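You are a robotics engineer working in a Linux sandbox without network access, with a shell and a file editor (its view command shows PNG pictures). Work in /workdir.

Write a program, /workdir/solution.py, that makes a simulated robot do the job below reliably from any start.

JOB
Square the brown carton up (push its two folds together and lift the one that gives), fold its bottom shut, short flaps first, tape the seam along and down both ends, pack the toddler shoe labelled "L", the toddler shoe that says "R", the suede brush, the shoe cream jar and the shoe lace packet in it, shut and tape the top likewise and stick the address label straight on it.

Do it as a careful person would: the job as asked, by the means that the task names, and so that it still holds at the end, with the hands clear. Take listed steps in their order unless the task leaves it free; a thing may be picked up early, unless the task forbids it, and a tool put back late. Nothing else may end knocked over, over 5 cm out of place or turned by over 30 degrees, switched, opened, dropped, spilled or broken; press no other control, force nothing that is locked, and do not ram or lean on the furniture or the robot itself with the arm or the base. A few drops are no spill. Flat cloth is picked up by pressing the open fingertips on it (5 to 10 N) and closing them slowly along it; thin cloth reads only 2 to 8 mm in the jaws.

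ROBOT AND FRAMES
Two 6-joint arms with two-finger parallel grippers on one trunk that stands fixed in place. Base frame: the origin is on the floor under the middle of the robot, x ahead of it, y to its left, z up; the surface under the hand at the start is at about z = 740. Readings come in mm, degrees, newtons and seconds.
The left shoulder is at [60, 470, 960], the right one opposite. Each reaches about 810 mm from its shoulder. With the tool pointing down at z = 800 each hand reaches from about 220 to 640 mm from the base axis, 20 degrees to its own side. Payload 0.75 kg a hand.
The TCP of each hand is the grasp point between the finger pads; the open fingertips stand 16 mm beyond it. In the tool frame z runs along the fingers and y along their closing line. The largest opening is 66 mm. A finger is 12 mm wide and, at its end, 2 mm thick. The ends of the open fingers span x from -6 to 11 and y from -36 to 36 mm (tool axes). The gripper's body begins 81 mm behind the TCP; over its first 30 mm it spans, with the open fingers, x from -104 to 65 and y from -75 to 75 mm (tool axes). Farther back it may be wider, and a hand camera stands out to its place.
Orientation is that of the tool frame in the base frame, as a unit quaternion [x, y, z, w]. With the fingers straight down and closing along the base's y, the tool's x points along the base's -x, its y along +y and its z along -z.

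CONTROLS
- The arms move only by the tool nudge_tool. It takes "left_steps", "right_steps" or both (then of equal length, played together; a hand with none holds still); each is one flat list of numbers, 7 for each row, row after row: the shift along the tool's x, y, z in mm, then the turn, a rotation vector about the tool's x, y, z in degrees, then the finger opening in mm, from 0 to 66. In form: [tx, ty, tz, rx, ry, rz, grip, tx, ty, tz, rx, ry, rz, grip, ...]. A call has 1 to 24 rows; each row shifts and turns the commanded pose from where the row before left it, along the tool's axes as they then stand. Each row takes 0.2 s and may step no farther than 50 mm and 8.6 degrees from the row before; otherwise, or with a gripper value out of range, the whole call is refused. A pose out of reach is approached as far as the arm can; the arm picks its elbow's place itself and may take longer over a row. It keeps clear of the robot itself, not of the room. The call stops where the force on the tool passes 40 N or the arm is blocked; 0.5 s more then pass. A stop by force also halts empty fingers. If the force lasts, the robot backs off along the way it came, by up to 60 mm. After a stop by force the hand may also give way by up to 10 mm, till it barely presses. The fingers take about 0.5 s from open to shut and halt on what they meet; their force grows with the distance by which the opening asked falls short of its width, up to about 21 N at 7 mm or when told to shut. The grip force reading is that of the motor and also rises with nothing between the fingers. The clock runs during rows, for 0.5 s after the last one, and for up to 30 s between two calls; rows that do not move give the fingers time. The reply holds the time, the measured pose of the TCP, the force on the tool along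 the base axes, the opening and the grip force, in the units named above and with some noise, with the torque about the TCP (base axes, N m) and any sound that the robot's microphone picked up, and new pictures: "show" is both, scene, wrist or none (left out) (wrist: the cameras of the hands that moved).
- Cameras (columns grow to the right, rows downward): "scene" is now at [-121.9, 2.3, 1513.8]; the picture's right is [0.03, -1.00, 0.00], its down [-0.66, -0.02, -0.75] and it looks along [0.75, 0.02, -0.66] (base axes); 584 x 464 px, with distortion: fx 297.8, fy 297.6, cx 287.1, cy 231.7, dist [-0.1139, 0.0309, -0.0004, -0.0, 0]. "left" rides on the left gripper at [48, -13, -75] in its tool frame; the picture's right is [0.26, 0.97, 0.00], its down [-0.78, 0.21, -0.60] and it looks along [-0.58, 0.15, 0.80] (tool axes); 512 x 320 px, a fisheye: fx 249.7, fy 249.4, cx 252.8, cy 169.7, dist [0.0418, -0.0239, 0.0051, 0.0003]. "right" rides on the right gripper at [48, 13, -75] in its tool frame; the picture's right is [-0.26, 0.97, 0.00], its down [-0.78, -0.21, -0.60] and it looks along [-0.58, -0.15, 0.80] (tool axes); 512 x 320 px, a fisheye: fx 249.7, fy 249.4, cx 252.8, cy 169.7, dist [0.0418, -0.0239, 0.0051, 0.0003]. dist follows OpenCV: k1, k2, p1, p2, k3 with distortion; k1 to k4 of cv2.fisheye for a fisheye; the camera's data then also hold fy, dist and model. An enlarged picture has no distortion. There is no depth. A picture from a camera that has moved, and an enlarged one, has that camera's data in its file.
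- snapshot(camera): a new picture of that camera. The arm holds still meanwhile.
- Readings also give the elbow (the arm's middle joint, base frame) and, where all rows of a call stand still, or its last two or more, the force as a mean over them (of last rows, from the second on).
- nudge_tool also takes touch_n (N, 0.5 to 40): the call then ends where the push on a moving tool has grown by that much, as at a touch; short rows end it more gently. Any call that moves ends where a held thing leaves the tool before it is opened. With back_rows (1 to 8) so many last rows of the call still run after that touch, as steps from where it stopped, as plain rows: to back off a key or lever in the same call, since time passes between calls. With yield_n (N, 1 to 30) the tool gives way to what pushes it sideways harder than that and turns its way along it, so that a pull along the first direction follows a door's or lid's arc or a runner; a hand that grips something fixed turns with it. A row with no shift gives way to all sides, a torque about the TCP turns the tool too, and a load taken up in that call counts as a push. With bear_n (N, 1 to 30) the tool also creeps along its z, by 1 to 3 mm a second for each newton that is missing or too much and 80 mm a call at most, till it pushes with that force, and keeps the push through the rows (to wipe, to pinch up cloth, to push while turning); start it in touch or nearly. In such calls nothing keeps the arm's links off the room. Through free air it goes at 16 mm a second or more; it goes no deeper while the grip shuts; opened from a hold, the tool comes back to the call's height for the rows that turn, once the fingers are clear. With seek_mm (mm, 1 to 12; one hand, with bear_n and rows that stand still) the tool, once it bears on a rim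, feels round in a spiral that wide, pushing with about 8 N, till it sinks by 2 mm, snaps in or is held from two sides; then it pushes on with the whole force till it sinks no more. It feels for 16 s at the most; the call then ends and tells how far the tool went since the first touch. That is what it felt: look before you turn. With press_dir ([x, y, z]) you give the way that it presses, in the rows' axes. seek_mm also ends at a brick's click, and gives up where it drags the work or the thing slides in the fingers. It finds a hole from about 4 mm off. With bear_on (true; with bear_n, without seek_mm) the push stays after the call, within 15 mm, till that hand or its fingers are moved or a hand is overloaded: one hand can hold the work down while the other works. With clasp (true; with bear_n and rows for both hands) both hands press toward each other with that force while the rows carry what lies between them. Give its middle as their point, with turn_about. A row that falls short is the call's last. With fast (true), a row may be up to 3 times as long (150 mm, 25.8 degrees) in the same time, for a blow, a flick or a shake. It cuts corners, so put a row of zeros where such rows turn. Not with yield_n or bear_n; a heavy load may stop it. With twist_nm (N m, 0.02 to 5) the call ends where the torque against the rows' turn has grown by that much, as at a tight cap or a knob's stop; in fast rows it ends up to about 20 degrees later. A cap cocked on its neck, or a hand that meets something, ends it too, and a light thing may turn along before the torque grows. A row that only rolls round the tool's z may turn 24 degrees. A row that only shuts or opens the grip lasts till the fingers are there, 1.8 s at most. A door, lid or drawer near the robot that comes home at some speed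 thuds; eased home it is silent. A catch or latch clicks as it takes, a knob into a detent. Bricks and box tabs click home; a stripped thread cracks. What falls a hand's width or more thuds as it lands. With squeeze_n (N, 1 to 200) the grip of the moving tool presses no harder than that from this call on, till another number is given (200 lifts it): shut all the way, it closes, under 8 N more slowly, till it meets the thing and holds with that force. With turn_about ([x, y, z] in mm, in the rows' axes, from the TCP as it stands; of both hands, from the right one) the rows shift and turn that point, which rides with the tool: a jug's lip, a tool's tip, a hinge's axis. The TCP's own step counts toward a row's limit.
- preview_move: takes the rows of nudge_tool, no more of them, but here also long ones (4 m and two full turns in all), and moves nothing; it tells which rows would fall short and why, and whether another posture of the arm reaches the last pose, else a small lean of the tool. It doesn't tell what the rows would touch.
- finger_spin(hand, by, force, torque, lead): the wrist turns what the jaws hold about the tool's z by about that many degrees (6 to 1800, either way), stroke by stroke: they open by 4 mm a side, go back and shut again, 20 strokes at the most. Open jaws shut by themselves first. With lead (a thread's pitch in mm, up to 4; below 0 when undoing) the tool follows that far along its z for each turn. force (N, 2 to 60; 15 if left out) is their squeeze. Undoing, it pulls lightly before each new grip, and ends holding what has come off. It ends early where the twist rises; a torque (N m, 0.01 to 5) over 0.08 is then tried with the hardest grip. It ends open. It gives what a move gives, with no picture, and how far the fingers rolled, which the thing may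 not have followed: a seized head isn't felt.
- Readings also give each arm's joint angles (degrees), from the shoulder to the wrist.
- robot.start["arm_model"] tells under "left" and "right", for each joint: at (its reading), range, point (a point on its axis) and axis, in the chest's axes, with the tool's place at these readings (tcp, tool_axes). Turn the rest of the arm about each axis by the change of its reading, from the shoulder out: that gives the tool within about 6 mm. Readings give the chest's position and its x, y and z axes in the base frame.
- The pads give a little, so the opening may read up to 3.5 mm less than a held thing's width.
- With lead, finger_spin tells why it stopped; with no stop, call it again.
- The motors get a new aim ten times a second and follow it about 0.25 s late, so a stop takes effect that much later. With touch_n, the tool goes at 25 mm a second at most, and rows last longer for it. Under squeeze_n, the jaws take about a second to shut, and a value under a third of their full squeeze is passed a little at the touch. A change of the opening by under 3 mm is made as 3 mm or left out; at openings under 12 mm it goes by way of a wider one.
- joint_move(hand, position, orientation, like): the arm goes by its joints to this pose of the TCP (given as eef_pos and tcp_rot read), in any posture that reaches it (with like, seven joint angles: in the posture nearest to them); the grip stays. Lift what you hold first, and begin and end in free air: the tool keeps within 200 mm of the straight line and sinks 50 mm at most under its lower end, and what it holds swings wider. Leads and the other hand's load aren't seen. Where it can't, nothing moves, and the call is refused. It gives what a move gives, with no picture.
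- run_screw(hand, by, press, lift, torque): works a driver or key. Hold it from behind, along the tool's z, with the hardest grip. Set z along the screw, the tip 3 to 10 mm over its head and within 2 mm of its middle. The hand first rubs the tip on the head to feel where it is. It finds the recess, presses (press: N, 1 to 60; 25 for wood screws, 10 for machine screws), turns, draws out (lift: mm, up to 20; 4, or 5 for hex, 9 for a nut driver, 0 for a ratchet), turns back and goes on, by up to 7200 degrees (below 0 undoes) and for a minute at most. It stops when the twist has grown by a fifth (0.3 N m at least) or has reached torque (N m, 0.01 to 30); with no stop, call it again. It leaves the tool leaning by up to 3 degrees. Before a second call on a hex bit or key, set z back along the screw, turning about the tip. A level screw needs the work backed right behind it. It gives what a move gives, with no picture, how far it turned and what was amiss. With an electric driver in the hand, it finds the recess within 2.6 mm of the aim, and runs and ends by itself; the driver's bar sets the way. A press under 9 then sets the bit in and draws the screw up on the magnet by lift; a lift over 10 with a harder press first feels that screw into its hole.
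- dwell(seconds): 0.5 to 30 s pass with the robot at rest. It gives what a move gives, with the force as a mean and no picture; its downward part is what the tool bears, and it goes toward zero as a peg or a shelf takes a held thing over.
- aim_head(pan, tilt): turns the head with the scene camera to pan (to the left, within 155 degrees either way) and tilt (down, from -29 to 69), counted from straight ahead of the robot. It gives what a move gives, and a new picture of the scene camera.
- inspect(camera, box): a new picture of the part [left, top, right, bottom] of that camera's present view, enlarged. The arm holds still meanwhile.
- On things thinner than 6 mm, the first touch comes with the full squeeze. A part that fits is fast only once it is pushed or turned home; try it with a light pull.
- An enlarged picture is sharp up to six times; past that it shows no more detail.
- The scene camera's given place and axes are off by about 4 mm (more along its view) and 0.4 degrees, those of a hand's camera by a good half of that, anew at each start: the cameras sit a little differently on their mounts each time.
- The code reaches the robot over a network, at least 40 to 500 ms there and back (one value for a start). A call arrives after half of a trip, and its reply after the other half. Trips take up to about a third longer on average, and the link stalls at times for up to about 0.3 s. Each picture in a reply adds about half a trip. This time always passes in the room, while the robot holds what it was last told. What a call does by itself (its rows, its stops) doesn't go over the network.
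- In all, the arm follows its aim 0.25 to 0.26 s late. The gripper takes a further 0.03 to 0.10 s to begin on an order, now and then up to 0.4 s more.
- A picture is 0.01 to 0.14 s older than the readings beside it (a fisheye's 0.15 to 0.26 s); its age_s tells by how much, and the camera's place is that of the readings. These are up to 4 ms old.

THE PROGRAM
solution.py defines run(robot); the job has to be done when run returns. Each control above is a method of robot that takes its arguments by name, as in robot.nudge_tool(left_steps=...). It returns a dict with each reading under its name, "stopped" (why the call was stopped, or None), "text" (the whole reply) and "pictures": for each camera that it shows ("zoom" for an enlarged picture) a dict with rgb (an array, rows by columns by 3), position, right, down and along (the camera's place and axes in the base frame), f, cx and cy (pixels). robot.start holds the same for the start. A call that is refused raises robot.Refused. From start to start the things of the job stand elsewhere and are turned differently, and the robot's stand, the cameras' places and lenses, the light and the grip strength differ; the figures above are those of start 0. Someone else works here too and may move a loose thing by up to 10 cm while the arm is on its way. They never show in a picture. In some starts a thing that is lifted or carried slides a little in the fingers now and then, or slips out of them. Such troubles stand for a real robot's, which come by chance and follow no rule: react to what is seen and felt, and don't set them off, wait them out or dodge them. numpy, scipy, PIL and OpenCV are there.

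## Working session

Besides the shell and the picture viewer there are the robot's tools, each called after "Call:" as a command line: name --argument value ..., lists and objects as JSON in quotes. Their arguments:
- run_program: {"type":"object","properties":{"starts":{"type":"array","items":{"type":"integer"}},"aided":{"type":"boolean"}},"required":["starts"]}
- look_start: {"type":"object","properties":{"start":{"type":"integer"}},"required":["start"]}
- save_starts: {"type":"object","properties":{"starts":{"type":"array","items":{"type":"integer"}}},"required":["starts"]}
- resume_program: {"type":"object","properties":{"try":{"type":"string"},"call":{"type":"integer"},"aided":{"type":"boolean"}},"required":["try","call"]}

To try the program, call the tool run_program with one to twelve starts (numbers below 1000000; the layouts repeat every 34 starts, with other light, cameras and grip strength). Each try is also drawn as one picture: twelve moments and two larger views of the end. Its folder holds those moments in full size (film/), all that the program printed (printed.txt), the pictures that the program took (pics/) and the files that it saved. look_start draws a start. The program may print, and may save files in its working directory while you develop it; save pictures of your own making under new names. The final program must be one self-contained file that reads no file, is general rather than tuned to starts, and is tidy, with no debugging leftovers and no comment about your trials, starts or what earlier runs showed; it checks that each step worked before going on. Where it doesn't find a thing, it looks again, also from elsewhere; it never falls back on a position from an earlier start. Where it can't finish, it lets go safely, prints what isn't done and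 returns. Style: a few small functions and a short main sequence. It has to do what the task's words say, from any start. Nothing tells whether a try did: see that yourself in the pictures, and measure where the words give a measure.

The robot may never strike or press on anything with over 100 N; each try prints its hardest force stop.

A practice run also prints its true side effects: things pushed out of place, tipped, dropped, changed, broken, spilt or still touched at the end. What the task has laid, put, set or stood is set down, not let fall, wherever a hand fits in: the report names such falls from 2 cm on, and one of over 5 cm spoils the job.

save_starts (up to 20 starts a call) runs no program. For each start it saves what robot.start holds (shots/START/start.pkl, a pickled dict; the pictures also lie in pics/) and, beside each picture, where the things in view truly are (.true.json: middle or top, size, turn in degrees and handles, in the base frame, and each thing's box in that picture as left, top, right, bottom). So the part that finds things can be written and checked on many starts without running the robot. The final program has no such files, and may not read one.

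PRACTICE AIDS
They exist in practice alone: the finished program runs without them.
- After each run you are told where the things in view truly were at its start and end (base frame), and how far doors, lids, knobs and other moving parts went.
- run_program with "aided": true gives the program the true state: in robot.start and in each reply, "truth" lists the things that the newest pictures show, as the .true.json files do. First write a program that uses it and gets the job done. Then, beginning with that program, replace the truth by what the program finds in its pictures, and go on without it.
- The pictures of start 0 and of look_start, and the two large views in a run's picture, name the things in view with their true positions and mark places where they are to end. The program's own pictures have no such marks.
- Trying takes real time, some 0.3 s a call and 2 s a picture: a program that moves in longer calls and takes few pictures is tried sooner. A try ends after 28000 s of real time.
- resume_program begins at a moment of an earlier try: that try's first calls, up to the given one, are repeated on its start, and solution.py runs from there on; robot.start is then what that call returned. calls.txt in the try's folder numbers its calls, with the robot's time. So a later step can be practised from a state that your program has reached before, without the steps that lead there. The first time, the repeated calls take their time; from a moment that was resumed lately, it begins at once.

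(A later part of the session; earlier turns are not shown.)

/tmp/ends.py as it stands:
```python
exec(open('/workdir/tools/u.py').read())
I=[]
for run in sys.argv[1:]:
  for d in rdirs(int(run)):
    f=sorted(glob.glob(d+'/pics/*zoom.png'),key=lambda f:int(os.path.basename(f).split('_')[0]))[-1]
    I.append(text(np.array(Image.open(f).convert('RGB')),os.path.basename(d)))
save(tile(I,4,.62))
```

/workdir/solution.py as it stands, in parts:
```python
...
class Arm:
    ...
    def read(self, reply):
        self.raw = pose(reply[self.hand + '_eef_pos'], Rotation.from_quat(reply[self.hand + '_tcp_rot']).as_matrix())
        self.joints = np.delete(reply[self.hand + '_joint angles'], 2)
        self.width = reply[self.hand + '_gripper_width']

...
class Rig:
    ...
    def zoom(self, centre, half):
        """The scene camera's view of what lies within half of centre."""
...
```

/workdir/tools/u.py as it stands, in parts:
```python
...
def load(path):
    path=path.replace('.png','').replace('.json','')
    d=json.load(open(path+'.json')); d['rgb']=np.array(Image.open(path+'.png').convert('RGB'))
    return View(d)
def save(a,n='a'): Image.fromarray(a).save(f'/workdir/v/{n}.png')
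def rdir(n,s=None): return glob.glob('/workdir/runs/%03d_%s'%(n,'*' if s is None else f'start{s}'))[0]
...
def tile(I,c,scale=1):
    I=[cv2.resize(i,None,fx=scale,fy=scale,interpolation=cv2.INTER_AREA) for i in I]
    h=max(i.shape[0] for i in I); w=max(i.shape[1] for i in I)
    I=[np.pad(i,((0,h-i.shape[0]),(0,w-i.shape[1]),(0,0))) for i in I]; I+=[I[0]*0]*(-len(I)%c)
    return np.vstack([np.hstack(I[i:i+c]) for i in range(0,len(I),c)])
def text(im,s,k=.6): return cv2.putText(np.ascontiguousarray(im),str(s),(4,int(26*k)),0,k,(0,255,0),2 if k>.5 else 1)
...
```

Call:
run_program --starts '[6817,6821,6822,6823,6824,6825,6826,6827,6828,6829,6830]'

```text
start 6817: the program ran to its end; ended at 1071 s after 569 calls; force stops 0; side effects: none; picture: runs/146_start6817/film.png
truly, at the start (base frame, mm): toddler shoe middle [472.0, 487.0, 762.0], turned -13.0 degrees; brown carton inside top [442.0, 161.0, 828.0], turned -83.0 degrees; toddler shoe middle [789.0, 498.0, 762.0], turned -165.0 degrees; suede brush middle [712.0, 224.0, 754.0], turned -114.0 degrees; shoe cream jar middle [647.0, 489.0, 759.0], turned 27.0 degrees; shoe lace packet middle [510.0, 348.0, 751.0], turned -4.0 degrees; address label middle [565.0, -377.0, 815.0], turned -82.0 degrees; brown carton back bottom flap middle [415.0, -13.0, 752.0], turned to 0.0 degrees (shut 90.0, open 0.0); brown carton back wall middle [508.0, -1.0, 752.0], turned to 178.0 degrees (shut 90.0, open 0.0); brown carton front bottom flap middle [393.0, 155.0, 742.0], turned to 0.0 degrees (shut 90.0, open 0.0); brown carton left bottom flap middle [393.0, 191.0, 749.0], turned to 0.0 degrees (shut 90.0, open 0.0); brown carton left wall middle [482.0, 202.0, 749.0], turned to 2.0 degrees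 (shut 90.0, open 0.0); brown carton back top flap middle [601.0, 10.0, 752.0], turned to 0.0 degrees (shut 90.0, open 0.0); brown carton front top flap middle [580.0, 179.0, 742.0], turned to 0.0 degrees (shut 90.0, open 0.0); brown carton left top flap middle [571.0, 213.0, 749.0], turned to 0.0 degrees (shut 90.0, open 0.0); red tape gun middle [587.0, -212.0, 769.0], turned -2.0 degrees
truly, at the end (base frame, mm): brown carton middle [380.0, -106.0, 792.0], turned 150.0 degrees; suede brush middle [370.0, 10.0, 761.0], turned 150.0 degrees; shoe cream jar middle [350.0, -57.0, 766.0], turned 140.0 degrees; address label middle [407.0, -68.0, 845.0], turned -120.0 degrees; label feeder middle [591.0, -373.0, 777.0], turned -82.0 degrees
truly, parts that move: brown carton back bottom flap turns from 90 (shut) to 0 (open) degrees: 0 at the start, -2.5 to 90.3 on the way, 90 at the end; brown carton back wall turns from 90 (shut) to 0 (open) degrees: 178 at the start, 87.9 to 178 on the way, 92.3 at the end; brown carton front bottom flap turns from 90 (shut) to 0 (open) degrees: 0 at the start, -2 to 90.3 on the way, 90 at the end; brown carton left bottom flap turns from 90 (shut) to 0 (open) degrees: 0 at the start, 0 to 112.6 on the way, 89.7 at the end; brown carton left wall turns from 90 (shut) to 0 (open) degrees: 2 at the start, 2 to 92.1 on the way, 87.7 at the end; brown carton back top flap turns from 90 (shut) to 0 (open) degrees: 0 at the start, -0.5 to 90.3 on the way, 90.1 at the end; brown carton front top flap turns from 90 (shut) to 0 (open) degrees: 0 at the start, -2.6 to 90.3 on the way, 90.2 at the end; brown carton left top flap turns from 90 (shut) to 0 (open) degrees: 0 at the start, 0 to 115.9 on the way, 89.9 at the end
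Trouble while trying to pack the third thing: the packet is not in the fingers
All done.

start 6821: the program ran to its end; ended at 985 s after 490 calls; force stops 0; side effects: none; picture: runs/146_start6821/film.png
truly, at the start (base frame, mm): brown carton middle [334.0, 26.0, 742.0], turned -93.0 degrees; toddler shoe middle [320.0, 361.0, 762.0], turned -11.0 degrees; brown carton inside top [289.0, 28.0, 828.0], turned -93.0 degrees; toddler shoe middle [432.0, 228.0, 762.0], turned -20.0 degrees; suede brush middle [583.0, 221.0, 754.0], turned 65.0 degrees; shoe cream jar middle [586.0, 415.0, 759.0], turned 91.0 degrees; shoe lace packet middle [494.0, 435.0, 751.0], turned -28.0 degrees; address label middle [435.0, -533.0, 815.0], turned -111.0 degrees; brown carton left wall middle [336.0, 61.0, 749.0], turned to 2.0 degrees (shut 90.0, open 0.0); brown carton front top flap middle [428.0, 21.0, 742.0], turned to 0.0 degrees (shut 90.0, open 0.0); brown carton left top flap middle [426.0, 57.0, 749.0], turned to 0.0 degrees (shut 90.0, open 0.0); brown carton back wall middle [325.0, -144.0, 752.0], turned to 178.0 degrees (shut 90.0, open 0.0); brown carton back top flap middle [419.0, -148.0, 752.0], turned to 0.0 degrees (shut 90.0, open 0.0); brown carton front bottom flap middle [240.0, 31.0, 742.0], turned to 0.0 degrees (shut 90.0, open 0.0); brown carton left bottom flap middle [246.0, 66.0, 749.0], turned to 0.0 degrees (shut 90.0, open 0.0); brown carton back bottom flap middle [232.0, -139.0, 752.0], turned to 0.0 degrees (shut 90.0, open 0.0)
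truly, at the end (base frame, mm): brown carton middle [364.0, -119.0, 792.0], turned 152.0 degrees; suede brush middle [312.0, -63.0, 761.0], turned 149.0 degrees; shoe lace packet middle [337.0, -18.0, 758.0], turned 152.0 degrees; address label middle [388.0, -80.0, 845.0], turned -118.0 degrees; label feeder middle [460.0, -542.0, 777.0], turned -111.0 degrees; red tape gun middle [456.0, -355.0, 769.0], turned 11.0 degrees; timer knob middle [483.0, 708.0, 750.0], turned -140.0 degrees; fan grille middle [398.0, 758.0, 752.0], turned -90.0 degrees
truly, parts that move: brown carton left wall turns from 90 (shut) to 0 (open) degrees: 2 at the start, 2 to 91.6 on the way, 87.7 at the end; brown carton front top flap turns from 90 (shut) to 0 (open) degrees: 0 at the start, -2 to 90.3 on the way, 90.2 at the end; brown carton left top flap turns from 90 (shut) to 0 (open) degrees: 0 at the start, 0 to 119.6 on the way, 89.9 at the end; brown carton back wall turns from 90 (shut) to 0 (open) degrees: 178 at the start, 88.4 to 178 on the way, 92.3 at the end; brown carton back top flap turns from 90 (shut) to 0 (open) degrees: 0 at the start, 0 to 90.3 on the way, 90.2 at the end; brown carton front bottom flap turns from 90 (shut) to 0 (open) degrees: 0 at the start, -2 to 90.3 on the way, 90 at the end; brown carton left bottom flap turns from 90 (shut) to 0 (open) degrees: 0 at the start, -0.7 to 119.9 on the way, 89.7 at the end; brown carton back bottom flap turns from 90 (shut) to 0 (open) degrees: 0 at the start, -2.5 to 90.3 on the way, 90 at the end
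Trouble while trying to pack the second thing: stopped in row 3 (left hand): the held thing left the tool; the commanded pose is now the measured one
All done.

start 6822: the program ran to its end; ended at 970 s after 486 calls; force stops 0; side effects: none; picture: runs/146_start6822/film.png
truly, at the start (base frame, mm): toddler shoe middle [349.0, 369.0, 762.0], turned -9.0 degrees; brown carton inside top [362.0, 70.0, 828.0], turned -89.0 degrees; toddler shoe middle [366.0, 276.0, 762.0], turned 0.0 degrees; suede brush middle [504.0, 261.0, 754.0], turned -102.0 degrees; shoe cream jar middle [492.0, 434.0, 759.0], turned 140.0 degrees; shoe lace packet middle [605.0, 307.0, 751.0], turned 111.0 degrees; address label middle [601.0, -538.0, 815.0], turned -60.0 degrees; brown carton back bottom flap middle [316.0, -101.0, 752.0], turned to 0.0 degrees (shut 90.0, open 0.0); brown carton back wall middle [410.0, -99.0, 752.0], turned to 178.0 degrees (shut 90.0, open 0.0); brown carton front bottom flap middle [313.0, 69.0, 742.0], turned to 0.0 degrees (shut 90.0, open 0.0); brown carton left bottom flap middle [316.0, 104.0, 749.0], turned to 0.0 degrees (shut 90.0, open 0.0); brown carton back top flap middle [504.0, -97.0, 752.0], turned to 0.0 degrees (shut 90.0, open 0.0); brown carton left wall middle [406.0, 106.0, 749.0], turned to 2.0 degrees (shut 90.0, open 0.0); brown carton front top flap middle [500.0, 73.0, 742.0], turned to 0.0 degrees (shut 90.0, open 0.0); brown carton left top flap middle [496.0, 108.0, 749.0], turned to 0.0 degrees (shut 90.0, open 0.0); red tape gun middle [508.0, -318.0, 769.0], turned 4.0 degrees
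truly, at the end (base frame, mm): brown carton middle [371.0, -108.0, 792.0], turned 150.0 degrees; suede brush middle [328.0, -46.0, 761.0], turned -32.0 degrees; shoe lace packet middle [350.0, -9.0, 758.0], turned -28.0 degrees; address label middle [403.0, -52.0, 845.0], turned -29.0 degrees; red tape gun middle [509.0, -316.0, 769.0], turned 6.0 degrees; label feeder middle [624.0, -526.0, 777.0], turned -60.0 degrees
truly, parts that move: brown carton back bottom flap turns from 90 (shut) to 0 (open) degrees: 0 at the start, -2.5 to 90.3 on the way, 90 at the end; brown carton back wall turns from 90 (shut) to 0 (open) degrees: 178 at the start, 88 to 178 on the way, 92.3 at the end; brown carton front bottom flap turns from 90 (shut) to 0 (open) degrees: 0 at the start, -1.8 to 90.3 on the way, 90 at the end; brown carton left bottom flap turns from 90 (shut) to 0 (open) degrees: 0 at the start, 0 to 116.6 on the way, 89.7 at the end; brown carton back top flap turns from 90 (shut) to 0 (open) degrees: 0 at the start, 0 to 90.3 on the way, 90.2 at the end; brown carton left wall turns from 90 (shut) to 0 (open) degrees: 2 at the start, 2 to 92 on the way, 87.7 at the end; brown carton front top flap turns from 90 (shut) to 0 (open) degrees: 0 at the start, -2.2 to 90.3 on the way, 90.2 at the end; brown carton left top flap turns from 90 (shut) to 0 (open) degrees: 0 at the start, 0 to 120.3 on the way, 90 at the end
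Trouble while trying to pack the third thing: stopped (left hand): the held thing left the tool; the commanded pose is now the measured one
Trouble while trying to pack the third thing: the brush is not in the fingers
All done.

start 6823: the program ran to its end; ended at 1035 s after 500 calls; force stops 0; side effects: none; picture: runs/146_start6823/film.png
truly, at the start (base frame, mm): brown carton middle [441.0, 100.0, 742.0], turned -90.0 degrees; toddler shoe middle [371.0, 385.0, 762.0], turned 0.0 degrees; brown carton inside top [396.0, 100.0, 828.0], turned -90.0 degrees; toddler shoe middle [371.0, 295.0, 762.0], turned 0.0 degrees; suede brush middle [659.0, 282.0, 754.0], turned -126.0 degrees; shoe cream jar middle [436.0, 478.0, 759.0], turned -21.0 degrees; shoe lace packet middle [559.0, 353.0, 751.0], turned 167.0 degrees; address label middle [511.0, -450.0, 815.0], turned -90.0 degrees; brown carton back bottom flap middle [347.0, -70.0, 752.0], turned to 0.0 degrees (shut 90.0, open 0.0); brown carton back wall middle [441.0, -70.0, 752.0], turned to 178.0 degrees (shut 90.0, open 0.0); brown carton front bottom flap middle [347.0, 100.0, 742.0], turned to 0.0 degrees (shut 90.0, open 0.0); brown carton left bottom flap middle [351.0, 135.0, 749.0], turned to 0.0 degrees (shut 90.0, open 0.0); brown carton left wall middle [441.0, 135.0, 749.0], turned to 2.0 degrees (shut 90.0, open 0.0); brown carton back top flap middle [535.0, -70.0, 752.0], turned to 0.0 degrees (shut 90.0, open 0.0); brown carton front top flap middle [535.0, 100.0, 742.0], turned to 0.0 degrees (shut 90.0, open 0.0); brown carton left top flap middle [531.0, 135.0, 749.0], turned to 0.0 degrees (shut 90.0, open 0.0)
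truly, at the end (base frame, mm): brown carton middle [369.0, -93.0, 792.0], turned 151.0 degrees; suede brush middle [352.0, 25.0, 761.0], turned 153.0 degrees; shoe cream jar middle [332.0, -41.0, 766.0], turned -56.0 degrees; address label middle [405.0, -65.0, 845.0], turned -119.0 degrees; label feeder middle [537.0, -450.0, 777.0], turned -90.0 degrees; red tape gun middle [452.0, -298.0, 769.0], turned 6.0 degrees
truly, parts that move: brown carton back bottom flap turns from 90 (shut) to 0 (open) degrees: 0 at the start, -3.7 to 90.3 on the way, 90 at the end; brown carton back wall turns from 90 (shut) to 0 (open) degrees: 178 at the start, 86.3 to 178 on the way, 92.3 at the end; brown carton front bottom flap turns from 90 (shut) to 0 (open) degrees: 0 at the start, -1.4 to 90.3 on the way, 90 at the end; brown carton left bottom flap turns from 90 (shut) to 0 (open) degrees: 0 at the start, 0 to 117.2 on the way, 89.7 at the end; brown carton left wall turns from 90 (shut) to 0 (open) degrees: 2 at the start, 2 to 93.7 on the way, 87.7 at the end; brown carton back top flap turns from 90 (shut) to 0 (open) degrees: 0 at the start, 0 to 90.3 on the way, 90.1 at the end; brown carton front top flap turns from 90 (shut) to 0 (open) degrees: 0 at the start, -2.2 to 90.3 on the way, 90.2 at the end; brown carton left top flap turns from 90 (shut) to 0 (open) degrees: 0 at the start, 0 to 120.5 on the way, 89.9 at the end
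All done.

start 6824: the program ran to its end; ended at 882 s after 483 calls; force stops 0; side effects: none; picture: runs/146_start6824/film.png
truly, at the start (base frame, mm): toddler shoe middle [394.0, 438.0, 762.0], turned 9.0 degrees; brown carton inside top [365.0, 77.0, 828.0], turned -98.0 degrees; toddler shoe middle [393.0, 271.0, 762.0], turned -8.0 degrees; suede brush middle [624.0, 123.0, 754.0], turned 85.0 degrees; shoe cream jar middle [644.0, 299.0, 759.0], turned 54.0 degrees; shoe lace packet middle [512.0, 348.0, 751.0], turned -65.0 degrees; address label middle [567.0, -492.0, 815.0], turned -66.0 degrees; brown carton back bottom flap middle [292.0, -84.0, 752.0], turned to 0.0 degrees (shut 90.0, open 0.0); brown carton front bottom flap middle [316.0, 84.0, 742.0], turned to 0.0 degrees (shut 90.0, open 0.0); brown carton back wall middle [385.0, -97.0, 752.0], turned to 178.0 degrees (shut 90.0, open 0.0); brown carton left bottom flap middle [325.0, 119.0, 749.0], turned to 0.0 degrees (shut 90.0, open 0.0); brown carton left wall middle [414.0, 106.0, 749.0], turned to 2.0 degrees (shut 90.0, open 0.0); brown carton back top flap middle [478.0, -110.0, 752.0], turned to 0.0 degrees (shut 90.0, open 0.0); brown carton front top flap middle [502.0, 58.0, 742.0], turned to 0.0 degrees (shut 90.0, open 0.0); brown carton left top flap middle [503.0, 93.0, 749.0], turned to 0.0 degrees (shut 90.0, open 0.0); red tape gun middle [498.0, -277.0, 769.0], turned -13.0 degrees
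truly, at the end (base frame, mm): brown carton middle [349.0, -98.0, 792.0], turned 152.0 degrees; suede brush middle [336.0, 13.0, 761.0], turned -28.0 degrees; shoe cream jar middle [320.0, -46.0, 766.0], turned -129.0 degrees; address label middle [380.0, -42.0, 845.0], turned -27.0 degrees; label feeder middle [591.0, -481.0, 777.0], turned -66.0 degrees; red tape gun middle [499.0, -284.0, 769.0], turned -11.0 degrees
truly, parts that move: brown carton back bottom flap turns from 90 (shut) to 0 (open) degrees: 0 at the start, -2.5 to 90.3 on the way, 90 at the end; brown carton front bottom flap turns from 90 (shut) to 0 (open) degrees: 0 at the start, -1.9 to 90.3 on the way, 90 at the end; brown carton back wall turns from 90 (shut) to 0 (open) degrees: 178 at the start, 88.3 to 178 on the way, 92.3 at the end; brown carton left bottom flap turns from 90 (shut) to 0 (open) degrees: 0 at the start, 0 to 122.4 on the way, 89.7 at the end; brown carton left wall turns from 90 (shut) to 0 (open) degrees: 2 at the start, 2 to 91.7 on the way, 87.7 at the end; brown carton back top flap turns from 90 (shut) to 0 (open) degrees: 0 at the start, -0.1 to 90.3 on the way, 90.2 at the end; brown carton front top flap turns from 90 (shut) to 0 (open) degrees: 0 at the start, -2.1 to 90.3 on the way, 90.2 at the end; brown carton left top flap turns from 90 (shut) to 0 (open) degrees: 0 at the start, 0 to 119.9 on the way, 89.9 at the end
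All done.

start 6825: the program ran to its end; ended at 969 s after 467 calls; force stops 0; side effects: none; picture: runs/146_start6825/film.png
truly, at the start (base frame, mm): brown carton middle [422.0, 32.0, 742.0], turned -79.0 degrees; toddler shoe middle [367.0, 342.0, 762.0], turned 8.0 degrees; brown carton inside top [379.0, 24.0, 828.0], turned -79.0 degrees; toddler shoe middle [395.0, 237.0, 762.0], turned -166.0 degrees; suede brush middle [477.0, 441.0, 754.0], turned 47.0 degrees; shoe cream jar middle [713.0, 240.0, 759.0], turned 134.0 degrees; shoe lace packet middle [612.0, 304.0, 751.0], turned 35.0 degrees; address label middle [426.0, -526.0, 815.0], turned -96.0 degrees; brown carton back bottom flap middle [362.0, -152.0, 752.0], turned to 0.0 degrees (shut 90.0, open 0.0); brown carton front bottom flap middle [330.0, 14.0, 742.0], turned to 0.0 degrees (shut 90.0, open 0.0); brown carton back wall middle [454.0, -135.0, 752.0], turned to 178.0 degrees (shut 90.0, open 0.0); brown carton left bottom flap middle [327.0, 50.0, 749.0], turned to 0.0 degrees (shut 90.0, open 0.0); brown carton left wall middle [416.0, 67.0, 749.0], turned to 2.0 degrees (shut 90.0, open 0.0); brown carton back top flap middle [546.0, -117.0, 752.0], turned to 0.0 degrees (shut 90.0, open 0.0); brown carton front top flap middle [515.0, 50.0, 742.0], turned to 0.0 degrees (shut 90.0, open 0.0); brown carton left top flap middle [504.0, 83.0, 749.0], turned to 0.0 degrees (shut 90.0, open 0.0)
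truly, at the end (base frame, mm): brown carton middle [368.0, -110.0, 792.0], turned 150.0 degrees; suede brush middle [322.0, -48.0, 761.0], turned -36.0 degrees; shoe cream jar middle [370.0, -11.0, 766.0], turned -88.0 degrees; address label middle [394.0, -70.0, 845.0], turned -120.0 degrees; label feeder middle [452.0, -528.0, 777.0], turned -96.0 degrees; red tape gun middle [512.0, -365.0, 769.0], turned 0.0 degrees
truly, parts that move: brown carton back bottom flap turns from 90 (shut) to 0 (open) degrees: 0 at the start, -2.6 to 90.3 on the way, 90 at the end; brown carton front bottom flap turns from 90 (shut) to 0 (open) degrees: 0 at the start, -1.9 to 90.3 on the way, 90 at the end; brown carton back wall turns from 90 (shut) to 0 (open) degrees: 178 at the start, 88.6 to 178 on the way, 92.3 at the end; brown carton left bottom flap turns from 90 (shut) to 0 (open) degrees: 0 at the start, 0 to 122.4 on the way, 89.7 at the end; brown carton left wall turns from 90 (shut) to 0 (open) degrees: 2 at the start, 2 to 91.4 on the way, 87.7 at the end; brown carton back top flap turns from 90 (shut) to 0 (open) degrees: 0 at the start, 0 to 90.3 on the way, 90.1 at the end; brown carton front top flap turns from 90 (shut) to 0 (open) degrees: 0 at the start, -2.4 to 90.4 on the way, 90.2 at the end; brown carton left top flap turns from 90 (shut) to 0 (open) degrees: 0 at the start, 0 to 118.3 on the way, 89.9 at the end
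All done.

start 6826: the program ran to its end; ended at 922 s after 491 calls; force stops 0; side effects: none; picture: runs/146_start6826/film.png
truly, at the start (base frame, mm): brown carton middle [372.0, 187.0, 742.0], turned -74.0 degrees; toddler shoe middle [338.0, 497.0, 762.0], turned 13.0 degrees; brown carton inside top [329.0, 174.0, 828.0], turned -74.0 degrees; toddler shoe middle [432.0, 395.0, 762.0], turned 12.0 degrees; suede brush middle [608.0, 415.0, 754.0], turned -145.0 degrees; shoe cream jar middle [506.0, 504.0, 759.0], turned 15.0 degrees; shoe lace packet middle [624.0, 562.0, 751.0], turned -92.0 degrees; address label middle [547.0, -385.0, 815.0], turned -77.0 degrees; brown carton back bottom flap middle [328.0, -3.0, 752.0], turned to 0.0 degrees (shut 90.0, open 0.0); brown carton front bottom flap middle [282.0, 161.0, 742.0], turned to 0.0 degrees (shut 90.0, open 0.0); brown carton back wall middle [419.0, 23.0, 752.0], turned to 178.0 degrees (shut 90.0, open 0.0); brown carton left bottom flap middle [276.0, 196.0, 749.0], turned to 0.0 degrees (shut 90.0, open 0.0); brown carton left wall middle [362.0, 220.0, 749.0], turned to 2.0 degrees (shut 90.0, open 0.0); brown carton back top flap middle [509.0, 49.0, 752.0], turned to 0.0 degrees (shut 90.0, open 0.0); brown carton front top flap middle [462.0, 212.0, 742.0], turned to 0.0 degrees (shut 90.0, open 0.0); brown carton left top flap middle [449.0, 245.0, 749.0], turned to 0.0 degrees (shut 90.0, open 0.0)
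truly, at the end (base frame, mm): brown carton middle [354.0, -81.0, 792.0], turned 149.0 degrees; suede brush middle [306.0, -22.0, 761.0], turned -33.0 degrees; shoe lace packet middle [334.0, 24.0, 758.0], turned -34.0 degrees; address label middle [395.0, -53.0, 845.0], turned -122.0 degrees; label feeder middle [573.0, -379.0, 777.0], turned -77.0 degrees
truly, parts that move: brown carton back bottom flap turns from 90 (shut) to 0 (open) degrees: 0 at the start, -2.5 to 90.3 on the way, 90 at the end; brown carton front bottom flap turns from 90 (shut) to 0 (open) degrees: 0 at the start, -2 to 90.3 on the way, 90 at the end; brown carton back wall turns from 90 (shut) to 0 (open) degrees: 178 at the start, 87.6 to 178 on the way, 92.3 at the end; brown carton left bottom flap turns from 90 (shut) to 0 (open) degrees: 0 at the start, 0 to 120.9 on the way, 89.7 at the end; brown carton left wall turns from 90 (shut) to 0 (open) degrees: 2 at the start, 2 to 92.4 on the way, 87.7 at the end; brown carton back top flap turns from 90 (shut) to 0 (open) degrees: 0 at the start, 0 to 90.3 on the way, 90.2 at the end; brown carton front top flap turns from 90 (shut) to 0 (open) degrees: 0 at the start, -3.4 to 90.3 on the way, 90.2 at the end; brown carton left top flap turns from 90 (shut) to 0 (open) degrees: 0 at the start, 0 to 118.9 on the way, 90 at the end
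All done.

start 6827: the program ran to its end; ended at 940 s after 463 calls; force stops 0; side effects: none; picture: runs/146_start6827/film.png
truly, at the start (base frame, mm): brown carton middle [290.0, 147.0, 742.0], turned -79.0 degrees; toddler shoe middle [334.0, 442.0, 762.0], turned 8.0 degrees; brown carton inside top [246.0, 138.0, 828.0], turned -79.0 degrees; toddler shoe middle [390.0, 352.0, 762.0], turned 10.0 degrees; suede brush middle [433.0, 541.0, 754.0], turned -50.0 degrees; shoe cream jar middle [569.0, 262.0, 759.0], turned 17.0 degrees; shoe lace packet middle [618.0, 419.0, 751.0], turned 128.0 degrees; address label middle [556.0, -433.0, 815.0], turned -81.0 degrees; brown carton back wall middle [323.0, -20.0, 752.0], turned to 178.0 degrees (shut 90.0, open 0.0); brown carton back bottom flap middle [231.0, -38.0, 752.0], turned to 0.0 degrees (shut 90.0, open 0.0); brown carton back top flap middle [415.0, -2.0, 752.0], turned to 0.0 degrees (shut 90.0, open 0.0); brown carton front bottom flap middle [198.0, 129.0, 742.0], turned to 0.0 degrees (shut 90.0, open 0.0); brown carton left wall middle [283.0, 181.0, 749.0], turned to 2.0 degrees (shut 90.0, open 0.0); brown carton left bottom flap middle [195.0, 164.0, 749.0], turned to 0.0 degrees (shut 90.0, open 0.0); brown carton front top flap middle [382.0, 165.0, 742.0], turned to 0.0 degrees (shut 90.0, open 0.0); brown carton left top flap middle [371.0, 199.0, 749.0], turned to 0.0 degrees (shut 90.0, open 0.0)
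truly, at the end (base frame, mm): brown carton middle [365.0, -89.0, 792.0], turned 151.0 degrees; suede brush middle [317.0, -31.0, 761.0], turned 147.0 degrees; shoe lace packet middle [343.0, 11.0, 758.0], turned -30.0 degrees; address label middle [401.0, -64.0, 845.0], turned -119.0 degrees; label feeder middle [582.0, -430.0, 777.0], turned -81.0 degrees; red tape gun middle [408.0, -230.0, 769.0], turned 14.0 degrees; middle side bar middle [570.0, -628.0, 760.0], turned -90.0 degrees
truly, parts that move: brown carton back wall turns from 90 (shut) to 0 (open) degrees: 178 at the start, 85.6 to 178 on the way, 92.3 at the end; brown carton back bottom flap turns from 90 (shut) to 0 (open) degrees: 0 at the start, -2.5 to 90.3 on the way, 90 at the end; brown carton back top flap turns from 90 (shut) to 0 (open) degrees: 0 at the start, 0 to 90.3 on the way, 90.2 at the end; brown carton front bottom flap turns from 90 (shut) to 0 (open) degrees: 0 at the start, -1.7 to 90.3 on the way, 90 at the end; brown carton left wall turns from 90 (shut) to 0 (open) degrees: 2 at the start, 2 to 94.4 on the way, 87.7 at the end; brown carton left bottom flap turns from 90 (shut) to 0 (open) degrees: 0 at the start, 0 to 119.1 on the way, 89.7 at the end; brown carton front top flap turns from 90 (shut) to 0 (open) degrees: 0 at the start, -3.2 to 90.3 on the way, 90.2 at the end; brown carton left top flap turns from 90 (shut) to 0 (open) degrees: 0 at the start, 0 to 121.4 on the way, 89.9 at the end
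All done.

start 6828: the program ran to its end; ended at 1179 s after 567 calls; force stops 0; side effects: none; picture: runs/146_start6828/film.png
truly, at the start (base frame, mm): toddler shoe middle [440.0, 502.0, 762.0], turned -11.0 degrees; brown carton inside top [427.0, 227.0, 828.0], turned -98.0 degrees; toddler shoe middle [339.0, 399.0, 762.0], turned 8.0 degrees; suede brush middle [439.0, 605.0, 754.0], turned 167.0 degrees; shoe cream jar middle [322.0, 572.0, 759.0], turned -20.0 degrees; shoe lace packet middle [555.0, 435.0, 751.0], turned 75.0 degrees; address label middle [524.0, -363.0, 815.0], turned -122.0 degrees; brown carton back bottom flap middle [355.0, 66.0, 752.0], turned to 0.0 degrees (shut 90.0, open 0.0); brown carton back wall middle [448.0, 53.0, 752.0], turned to 178.0 degrees (shut 90.0, open 0.0); brown carton back top flap middle [541.0, 40.0, 752.0], turned to 0.0 degrees (shut 90.0, open 0.0); red tape gun middle [474.0, -173.0, 769.0], turned -8.0 degrees; brown carton front bottom flap middle [378.0, 234.0, 742.0], turned to 0.0 degrees (shut 90.0, open 0.0); brown carton left bottom flap middle [387.0, 268.0, 749.0], turned to 0.0 degrees (shut 90.0, open 0.0); brown carton left wall middle [476.0, 256.0, 749.0], turned to 2.0 degrees (shut 90.0, open 0.0); brown carton left top flap middle [565.0, 244.0, 749.0], turned to 0.0 degrees (shut 90.0, open 0.0); carton leaflet middle [743.0, 185.0, 873.0], turned -99.0 degrees
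truly, at the end (base frame, mm): brown carton middle [376.0, -97.0, 792.0], turned 151.0 degrees; suede brush middle [324.0, -41.0, 761.0], turned -30.0 degrees; shoe lace packet middle [350.0, 5.0, 758.0], turned -28.0 degrees; address label middle [400.0, -60.0, 845.0], turned -118.0 degrees; label feeder middle [546.0, -377.0, 777.0], turned -122.0 degrees
truly, parts that move: brown carton back bottom flap turns from 90 (shut) to 0 (open) degrees: 0 at the start, -3.3 to 90.3 on the way, 90 at the end; brown carton back wall turns from 90 (shut) to 0 (open) degrees: 178 at the start, 84.3 to 178 on the way, 92.3 at the end; brown carton back top flap turns from 90 (shut) to 0 (open) degrees: 0 at the start, -0.4 to 90.3 on the way, 90.1 at the end; brown carton front bottom flap turns from 90 (shut) to 0 (open) degrees: 0 at the start, -1.7 to 90.3 on the way, 90 at the end; brown carton left bottom flap turns from 90 (shut) to 0 (open) degrees: 0 at the start, 0 to 122.7 on the way, 89.7 at the end; brown carton left wall turns from 90 (shut) to 0 (open) degrees: 2 at the start, 2 to 95.7 on the way, 87.7 at the end; brown carton left top flap turns from 90 (shut) to 0 (open) degrees: 0 at the start, 0 to 118.8 on the way, 89.9 at the end; brown carton front top flap turns from 90 (shut) to 0 (open) degrees: 0 at the start, -2.5 to 90.4 on the way, 90.2 at the end
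Trouble while trying to tape the bottom: a part of the seam is without tape
All done.

start 6829: the program ran to its end; ended at 1031 s after 499 calls; force stops 0; side effects: none; picture: runs/146_start6829/film.png
truly, at the start (base frame, mm): brown carton middle [424.0, 201.0, 742.0], turned -85.0 degrees; toddler shoe middle [348.0, 482.0, 762.0], turned -11.0 degrees; brown carton inside top [380.0, 196.0, 828.0], turned -85.0 degrees; toddler shoe middle [586.0, 264.0, 762.0], turned 94.0 degrees; suede brush middle [485.0, 428.0, 754.0], turned 140.0 degrees; shoe cream jar middle [405.0, 584.0, 759.0], turned 140.0 degrees; shoe lace packet middle [600.0, 451.0, 751.0], turned 154.0 degrees; address label middle [394.0, -378.0, 815.0], turned -116.0 degrees; brown carton back bottom flap middle [347.0, 23.0, 752.0], turned to 0.0 degrees (shut 90.0, open 0.0); brown carton back wall middle [440.0, 31.0, 752.0], turned to 178.0 degrees (shut 90.0, open 0.0); brown carton front bottom flap middle [331.0, 192.0, 742.0], turned to 0.0 degrees (shut 90.0, open 0.0); brown carton left bottom flap middle [332.0, 227.0, 749.0], turned to 0.0 degrees (shut 90.0, open 0.0); brown carton left wall middle [421.0, 236.0, 749.0], turned to 2.0 degrees (shut 90.0, open 0.0); brown carton back top flap middle [534.0, 40.0, 752.0], turned to 0.0 degrees (shut 90.0, open 0.0); red tape gun middle [456.0, -154.0, 769.0], turned -1.0 degrees; brown carton left top flap middle [511.0, 244.0, 749.0], turned to 0.0 degrees (shut 90.0, open 0.0)
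truly, at the end (base frame, mm): brown carton middle [357.0, -78.0, 792.0], turned 148.0 degrees; brown carton inside top [402.0, -4.0, 748.0], turned 148.0 degrees; suede brush middle [307.0, -21.0, 761.0], turned -35.0 degrees; shoe lace packet middle [333.0, 27.0, 758.0], turned -31.0 degrees; address label middle [383.0, -40.0, 845.0], turned -120.0 degrees; label feeder middle [418.0, -389.0, 777.0], turned -116.0 degrees; middle side bar middle [570.0, -578.0, 760.0], turned -90.0 degrees; top side bar middle [570.0, -638.0, 759.0], turned -90.0 degrees
truly, parts that move: brown carton back bottom flap turns from 90 (shut) to 0 (open) degrees: 0 at the start, -2.5 to 90.3 on the way, 90 at the end; brown carton back wall turns from 90 (shut) to 0 (open) degrees: 178 at the start, 88 to 178 on the way, 92.3 at the end; brown carton front bottom flap turns from 90 (shut) to 0 (open) degrees: 0 at the start, -1.9 to 90.3 on the way, 90 at the end; brown carton left bottom flap turns from 90 (shut) to 0 (open) degrees: 0 at the start, 0 to 120.7 on the way, 89.7 at the end; brown carton left wall turns from 90 (shut) to 0 (open) degrees: 2 at the start, 2 to 92 on the way, 87.7 at the end; brown carton back top flap turns from 90 (shut) to 0 (open) degrees: 0 at the start, -0.1 to 90.3 on the way, 90.1 at the end; brown carton left top flap turns from 90 (shut) to 0 (open) degrees: 0 at the start, 0 to 118.9 on the way, 90 at the end; brown carton front top flap turns from 90 (shut) to 0 (open) degrees: 0 at the start, -2.1 to 90.3 on the way, 90.2 at the end
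All done.

start 6830: the program ran to its end; ended at 899 s after 473 calls; force stops 0; side effects: none; picture: runs/146_start6830/film.png
truly, at the start (base frame, mm): toddler shoe middle [371.0, 385.0, 762.0], turned 0.0 degrees; brown carton inside top [396.0, 100.0, 828.0], turned -90.0 degrees; toddler shoe middle [319.0, 288.0, 762.0], turned -24.0 degrees; suede brush middle [505.0, 342.0, 754.0], turned 87.0 degrees; shoe cream jar middle [602.0, 464.0, 759.0], turned -139.0 degrees; shoe lace packet middle [679.0, 367.0, 751.0], turned 139.0 degrees; address label middle [511.0, -450.0, 815.0], turned -90.0 degrees; brown carton back bottom flap middle [347.0, -70.0, 752.0], turned to 0.0 degrees (shut 90.0, open 0.0); brown carton back wall middle [441.0, -70.0, 752.0], turned to 178.0 degrees (shut 90.0, open 0.0); brown carton front bottom flap middle [347.0, 100.0, 742.0], turned to 0.0 degrees (shut 90.0, open 0.0); brown carton left bottom flap middle [351.0, 135.0, 749.0], turned to 0.0 degrees (shut 90.0, open 0.0); brown carton left wall middle [441.0, 135.0, 749.0], turned to 2.0 degrees (shut 90.0, open 0.0); brown carton back top flap middle [535.0, -70.0, 752.0], turned to 0.0 degrees (shut 90.0, open 0.0); brown carton front top flap middle [535.0, 100.0, 742.0], turned to 0.0 degrees (shut 90.0, open 0.0); brown carton left top flap middle [531.0, 135.0, 749.0], turned to 0.0 degrees (shut 90.0, open 0.0); red tape gun middle [455.0, -298.0, 769.0], turned 5.0 degrees
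truly, at the end (base frame, mm): brown carton middle [374.0, -111.0, 792.0], turned 152.0 degrees; suede brush middle [323.0, -54.0, 761.0], turned -31.0 degrees; shoe lace packet middle [346.0, -7.0, 758.0], turned -27.0 degrees; address label middle [398.0, -73.0, 845.0], turned -118.0 degrees; label feeder middle [537.0, -450.0, 777.0], turned -90.0 degrees; red tape gun middle [456.0, -300.0, 769.0], turned 5.0 degrees
truly, parts that move: brown carton back bottom flap turns from 90 (shut) to 0 (open) degrees: 0 at the start, -3.1 to 90.3 on the way, 90 at the end; brown carton back wall turns from 90 (shut) to 0 (open) degrees: 178 at the start, 84.3 to 178 on the way, 92.3 at the end; brown carton front bottom flap turns from 90 (shut) to 0 (open) degrees: 0 at the start, -1.8 to 90.3 on the way, 90 at the end; brown carton left bottom flap turns from 90 (shut) to 0 (open) degrees: 0 at the start, 0 to 116.4 on the way, 89.7 at the end; brown carton left wall turns from 90 (shut) to 0 (open) degrees: 2 at the start, 2 to 95.7 on the way, 87.7 at the end; brown carton back top flap turns from 90 (shut) to 0 (open) degrees: 0 at the start, 0 to 90.3 on the way, 90.1 at the end; brown carton front top flap turns from 90 (shut) to 0 (open) degrees: 0 at the start, -2 to 90.4 on the way, 90.2 at the end; brown carton left top flap turns from 90 (shut) to 0 (open) degrees: 0 at the start, 0 to 121 on the way, 89.9 at the end
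All done.
```

```bash
cd /workdir && md5sum solution.py /tmp/final_146.py && python3 /tmp/ends.py 146 && cat > /tmp/v9.py <<'E'
exec(open('/workdir/tools/u.py').read())
I=[]
for s in (6821,6822):
    d=rdir(146,s); fs=sorted(glob.glob(d+'/pics/*zoom.png')); L=[f for f in sorted(glob.glob(d+'/pics/*left.png'))][-1]; n=int(os.path.basename(L)[:3])
    after=[f for f in fs if int(os.path.basename(f)[:3])>n][:2]; before=[f for f in fs if int(os.path.basename(f)[:3])<n][-2:]
    I+=[text(load(f).rgb,f'{s} '+os.path.basename(f)) for f in before+after]
    I+=[text(np.array(Image.open(sorted(glob.glob(d+'/film/*'))[k]).convert('RGB').resize((584,464))),f'{s} end') for k in (11,)]
save(tile(I,5,0.62),'b')
E
python3 /tmp/v9.py
```

```text
9c5ccb7e966a80c543f289c9e214fa54  solution.py
9c5ccb7e966a80c543f289c9e214fa54  /tmp/final_146.py
```

View /workdir/v/a.png

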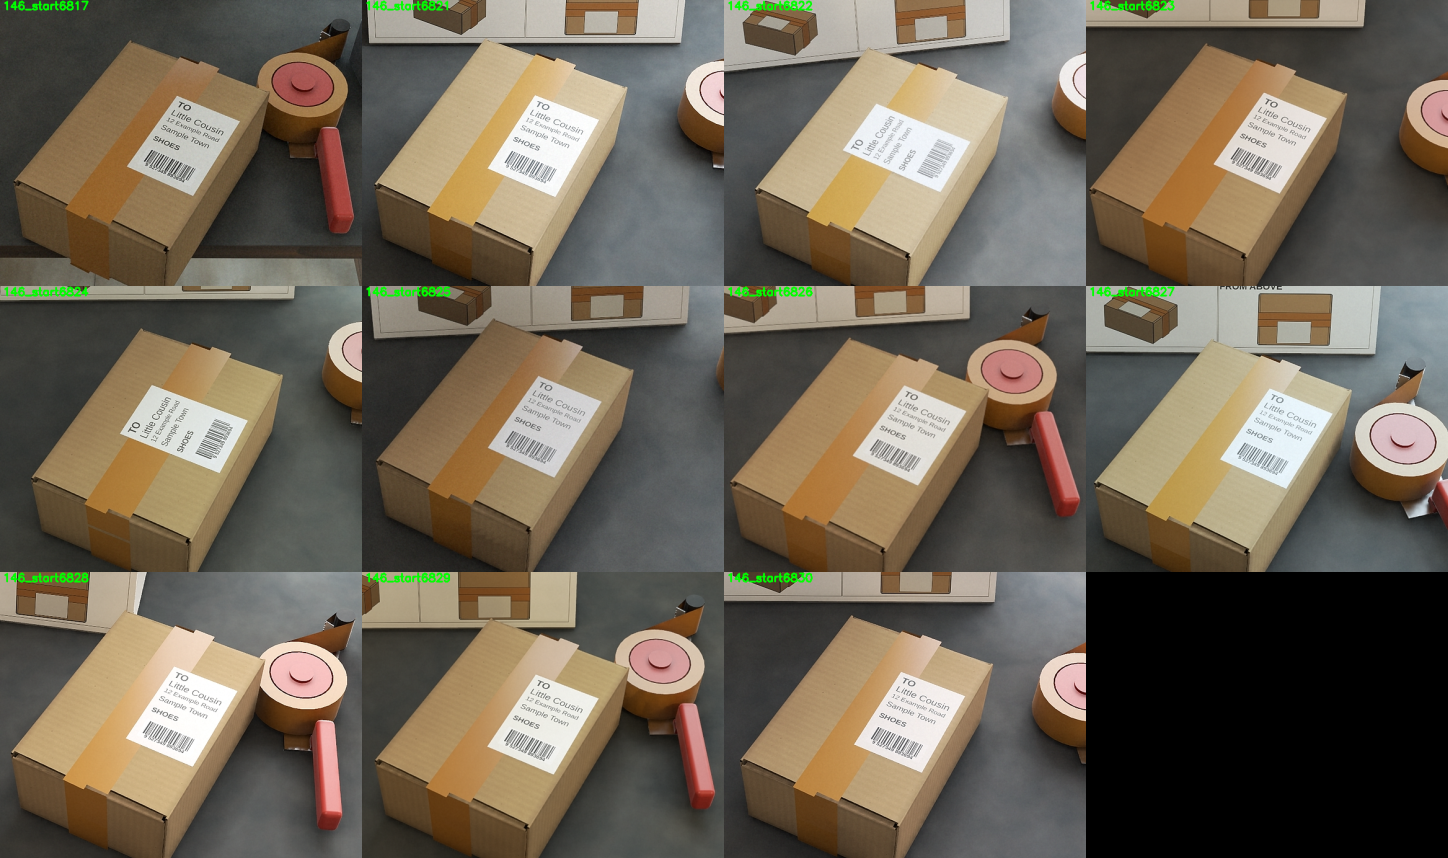

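View /workdir/v/b.png

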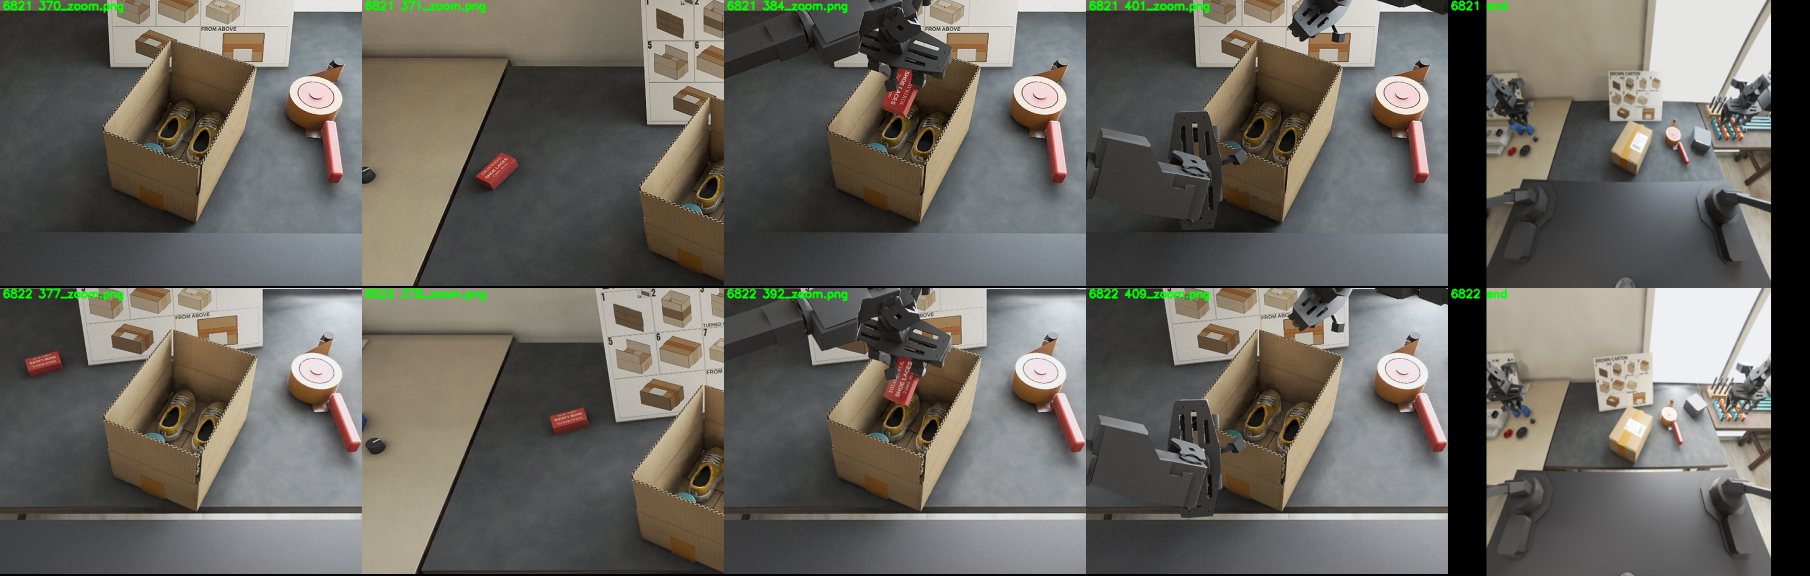

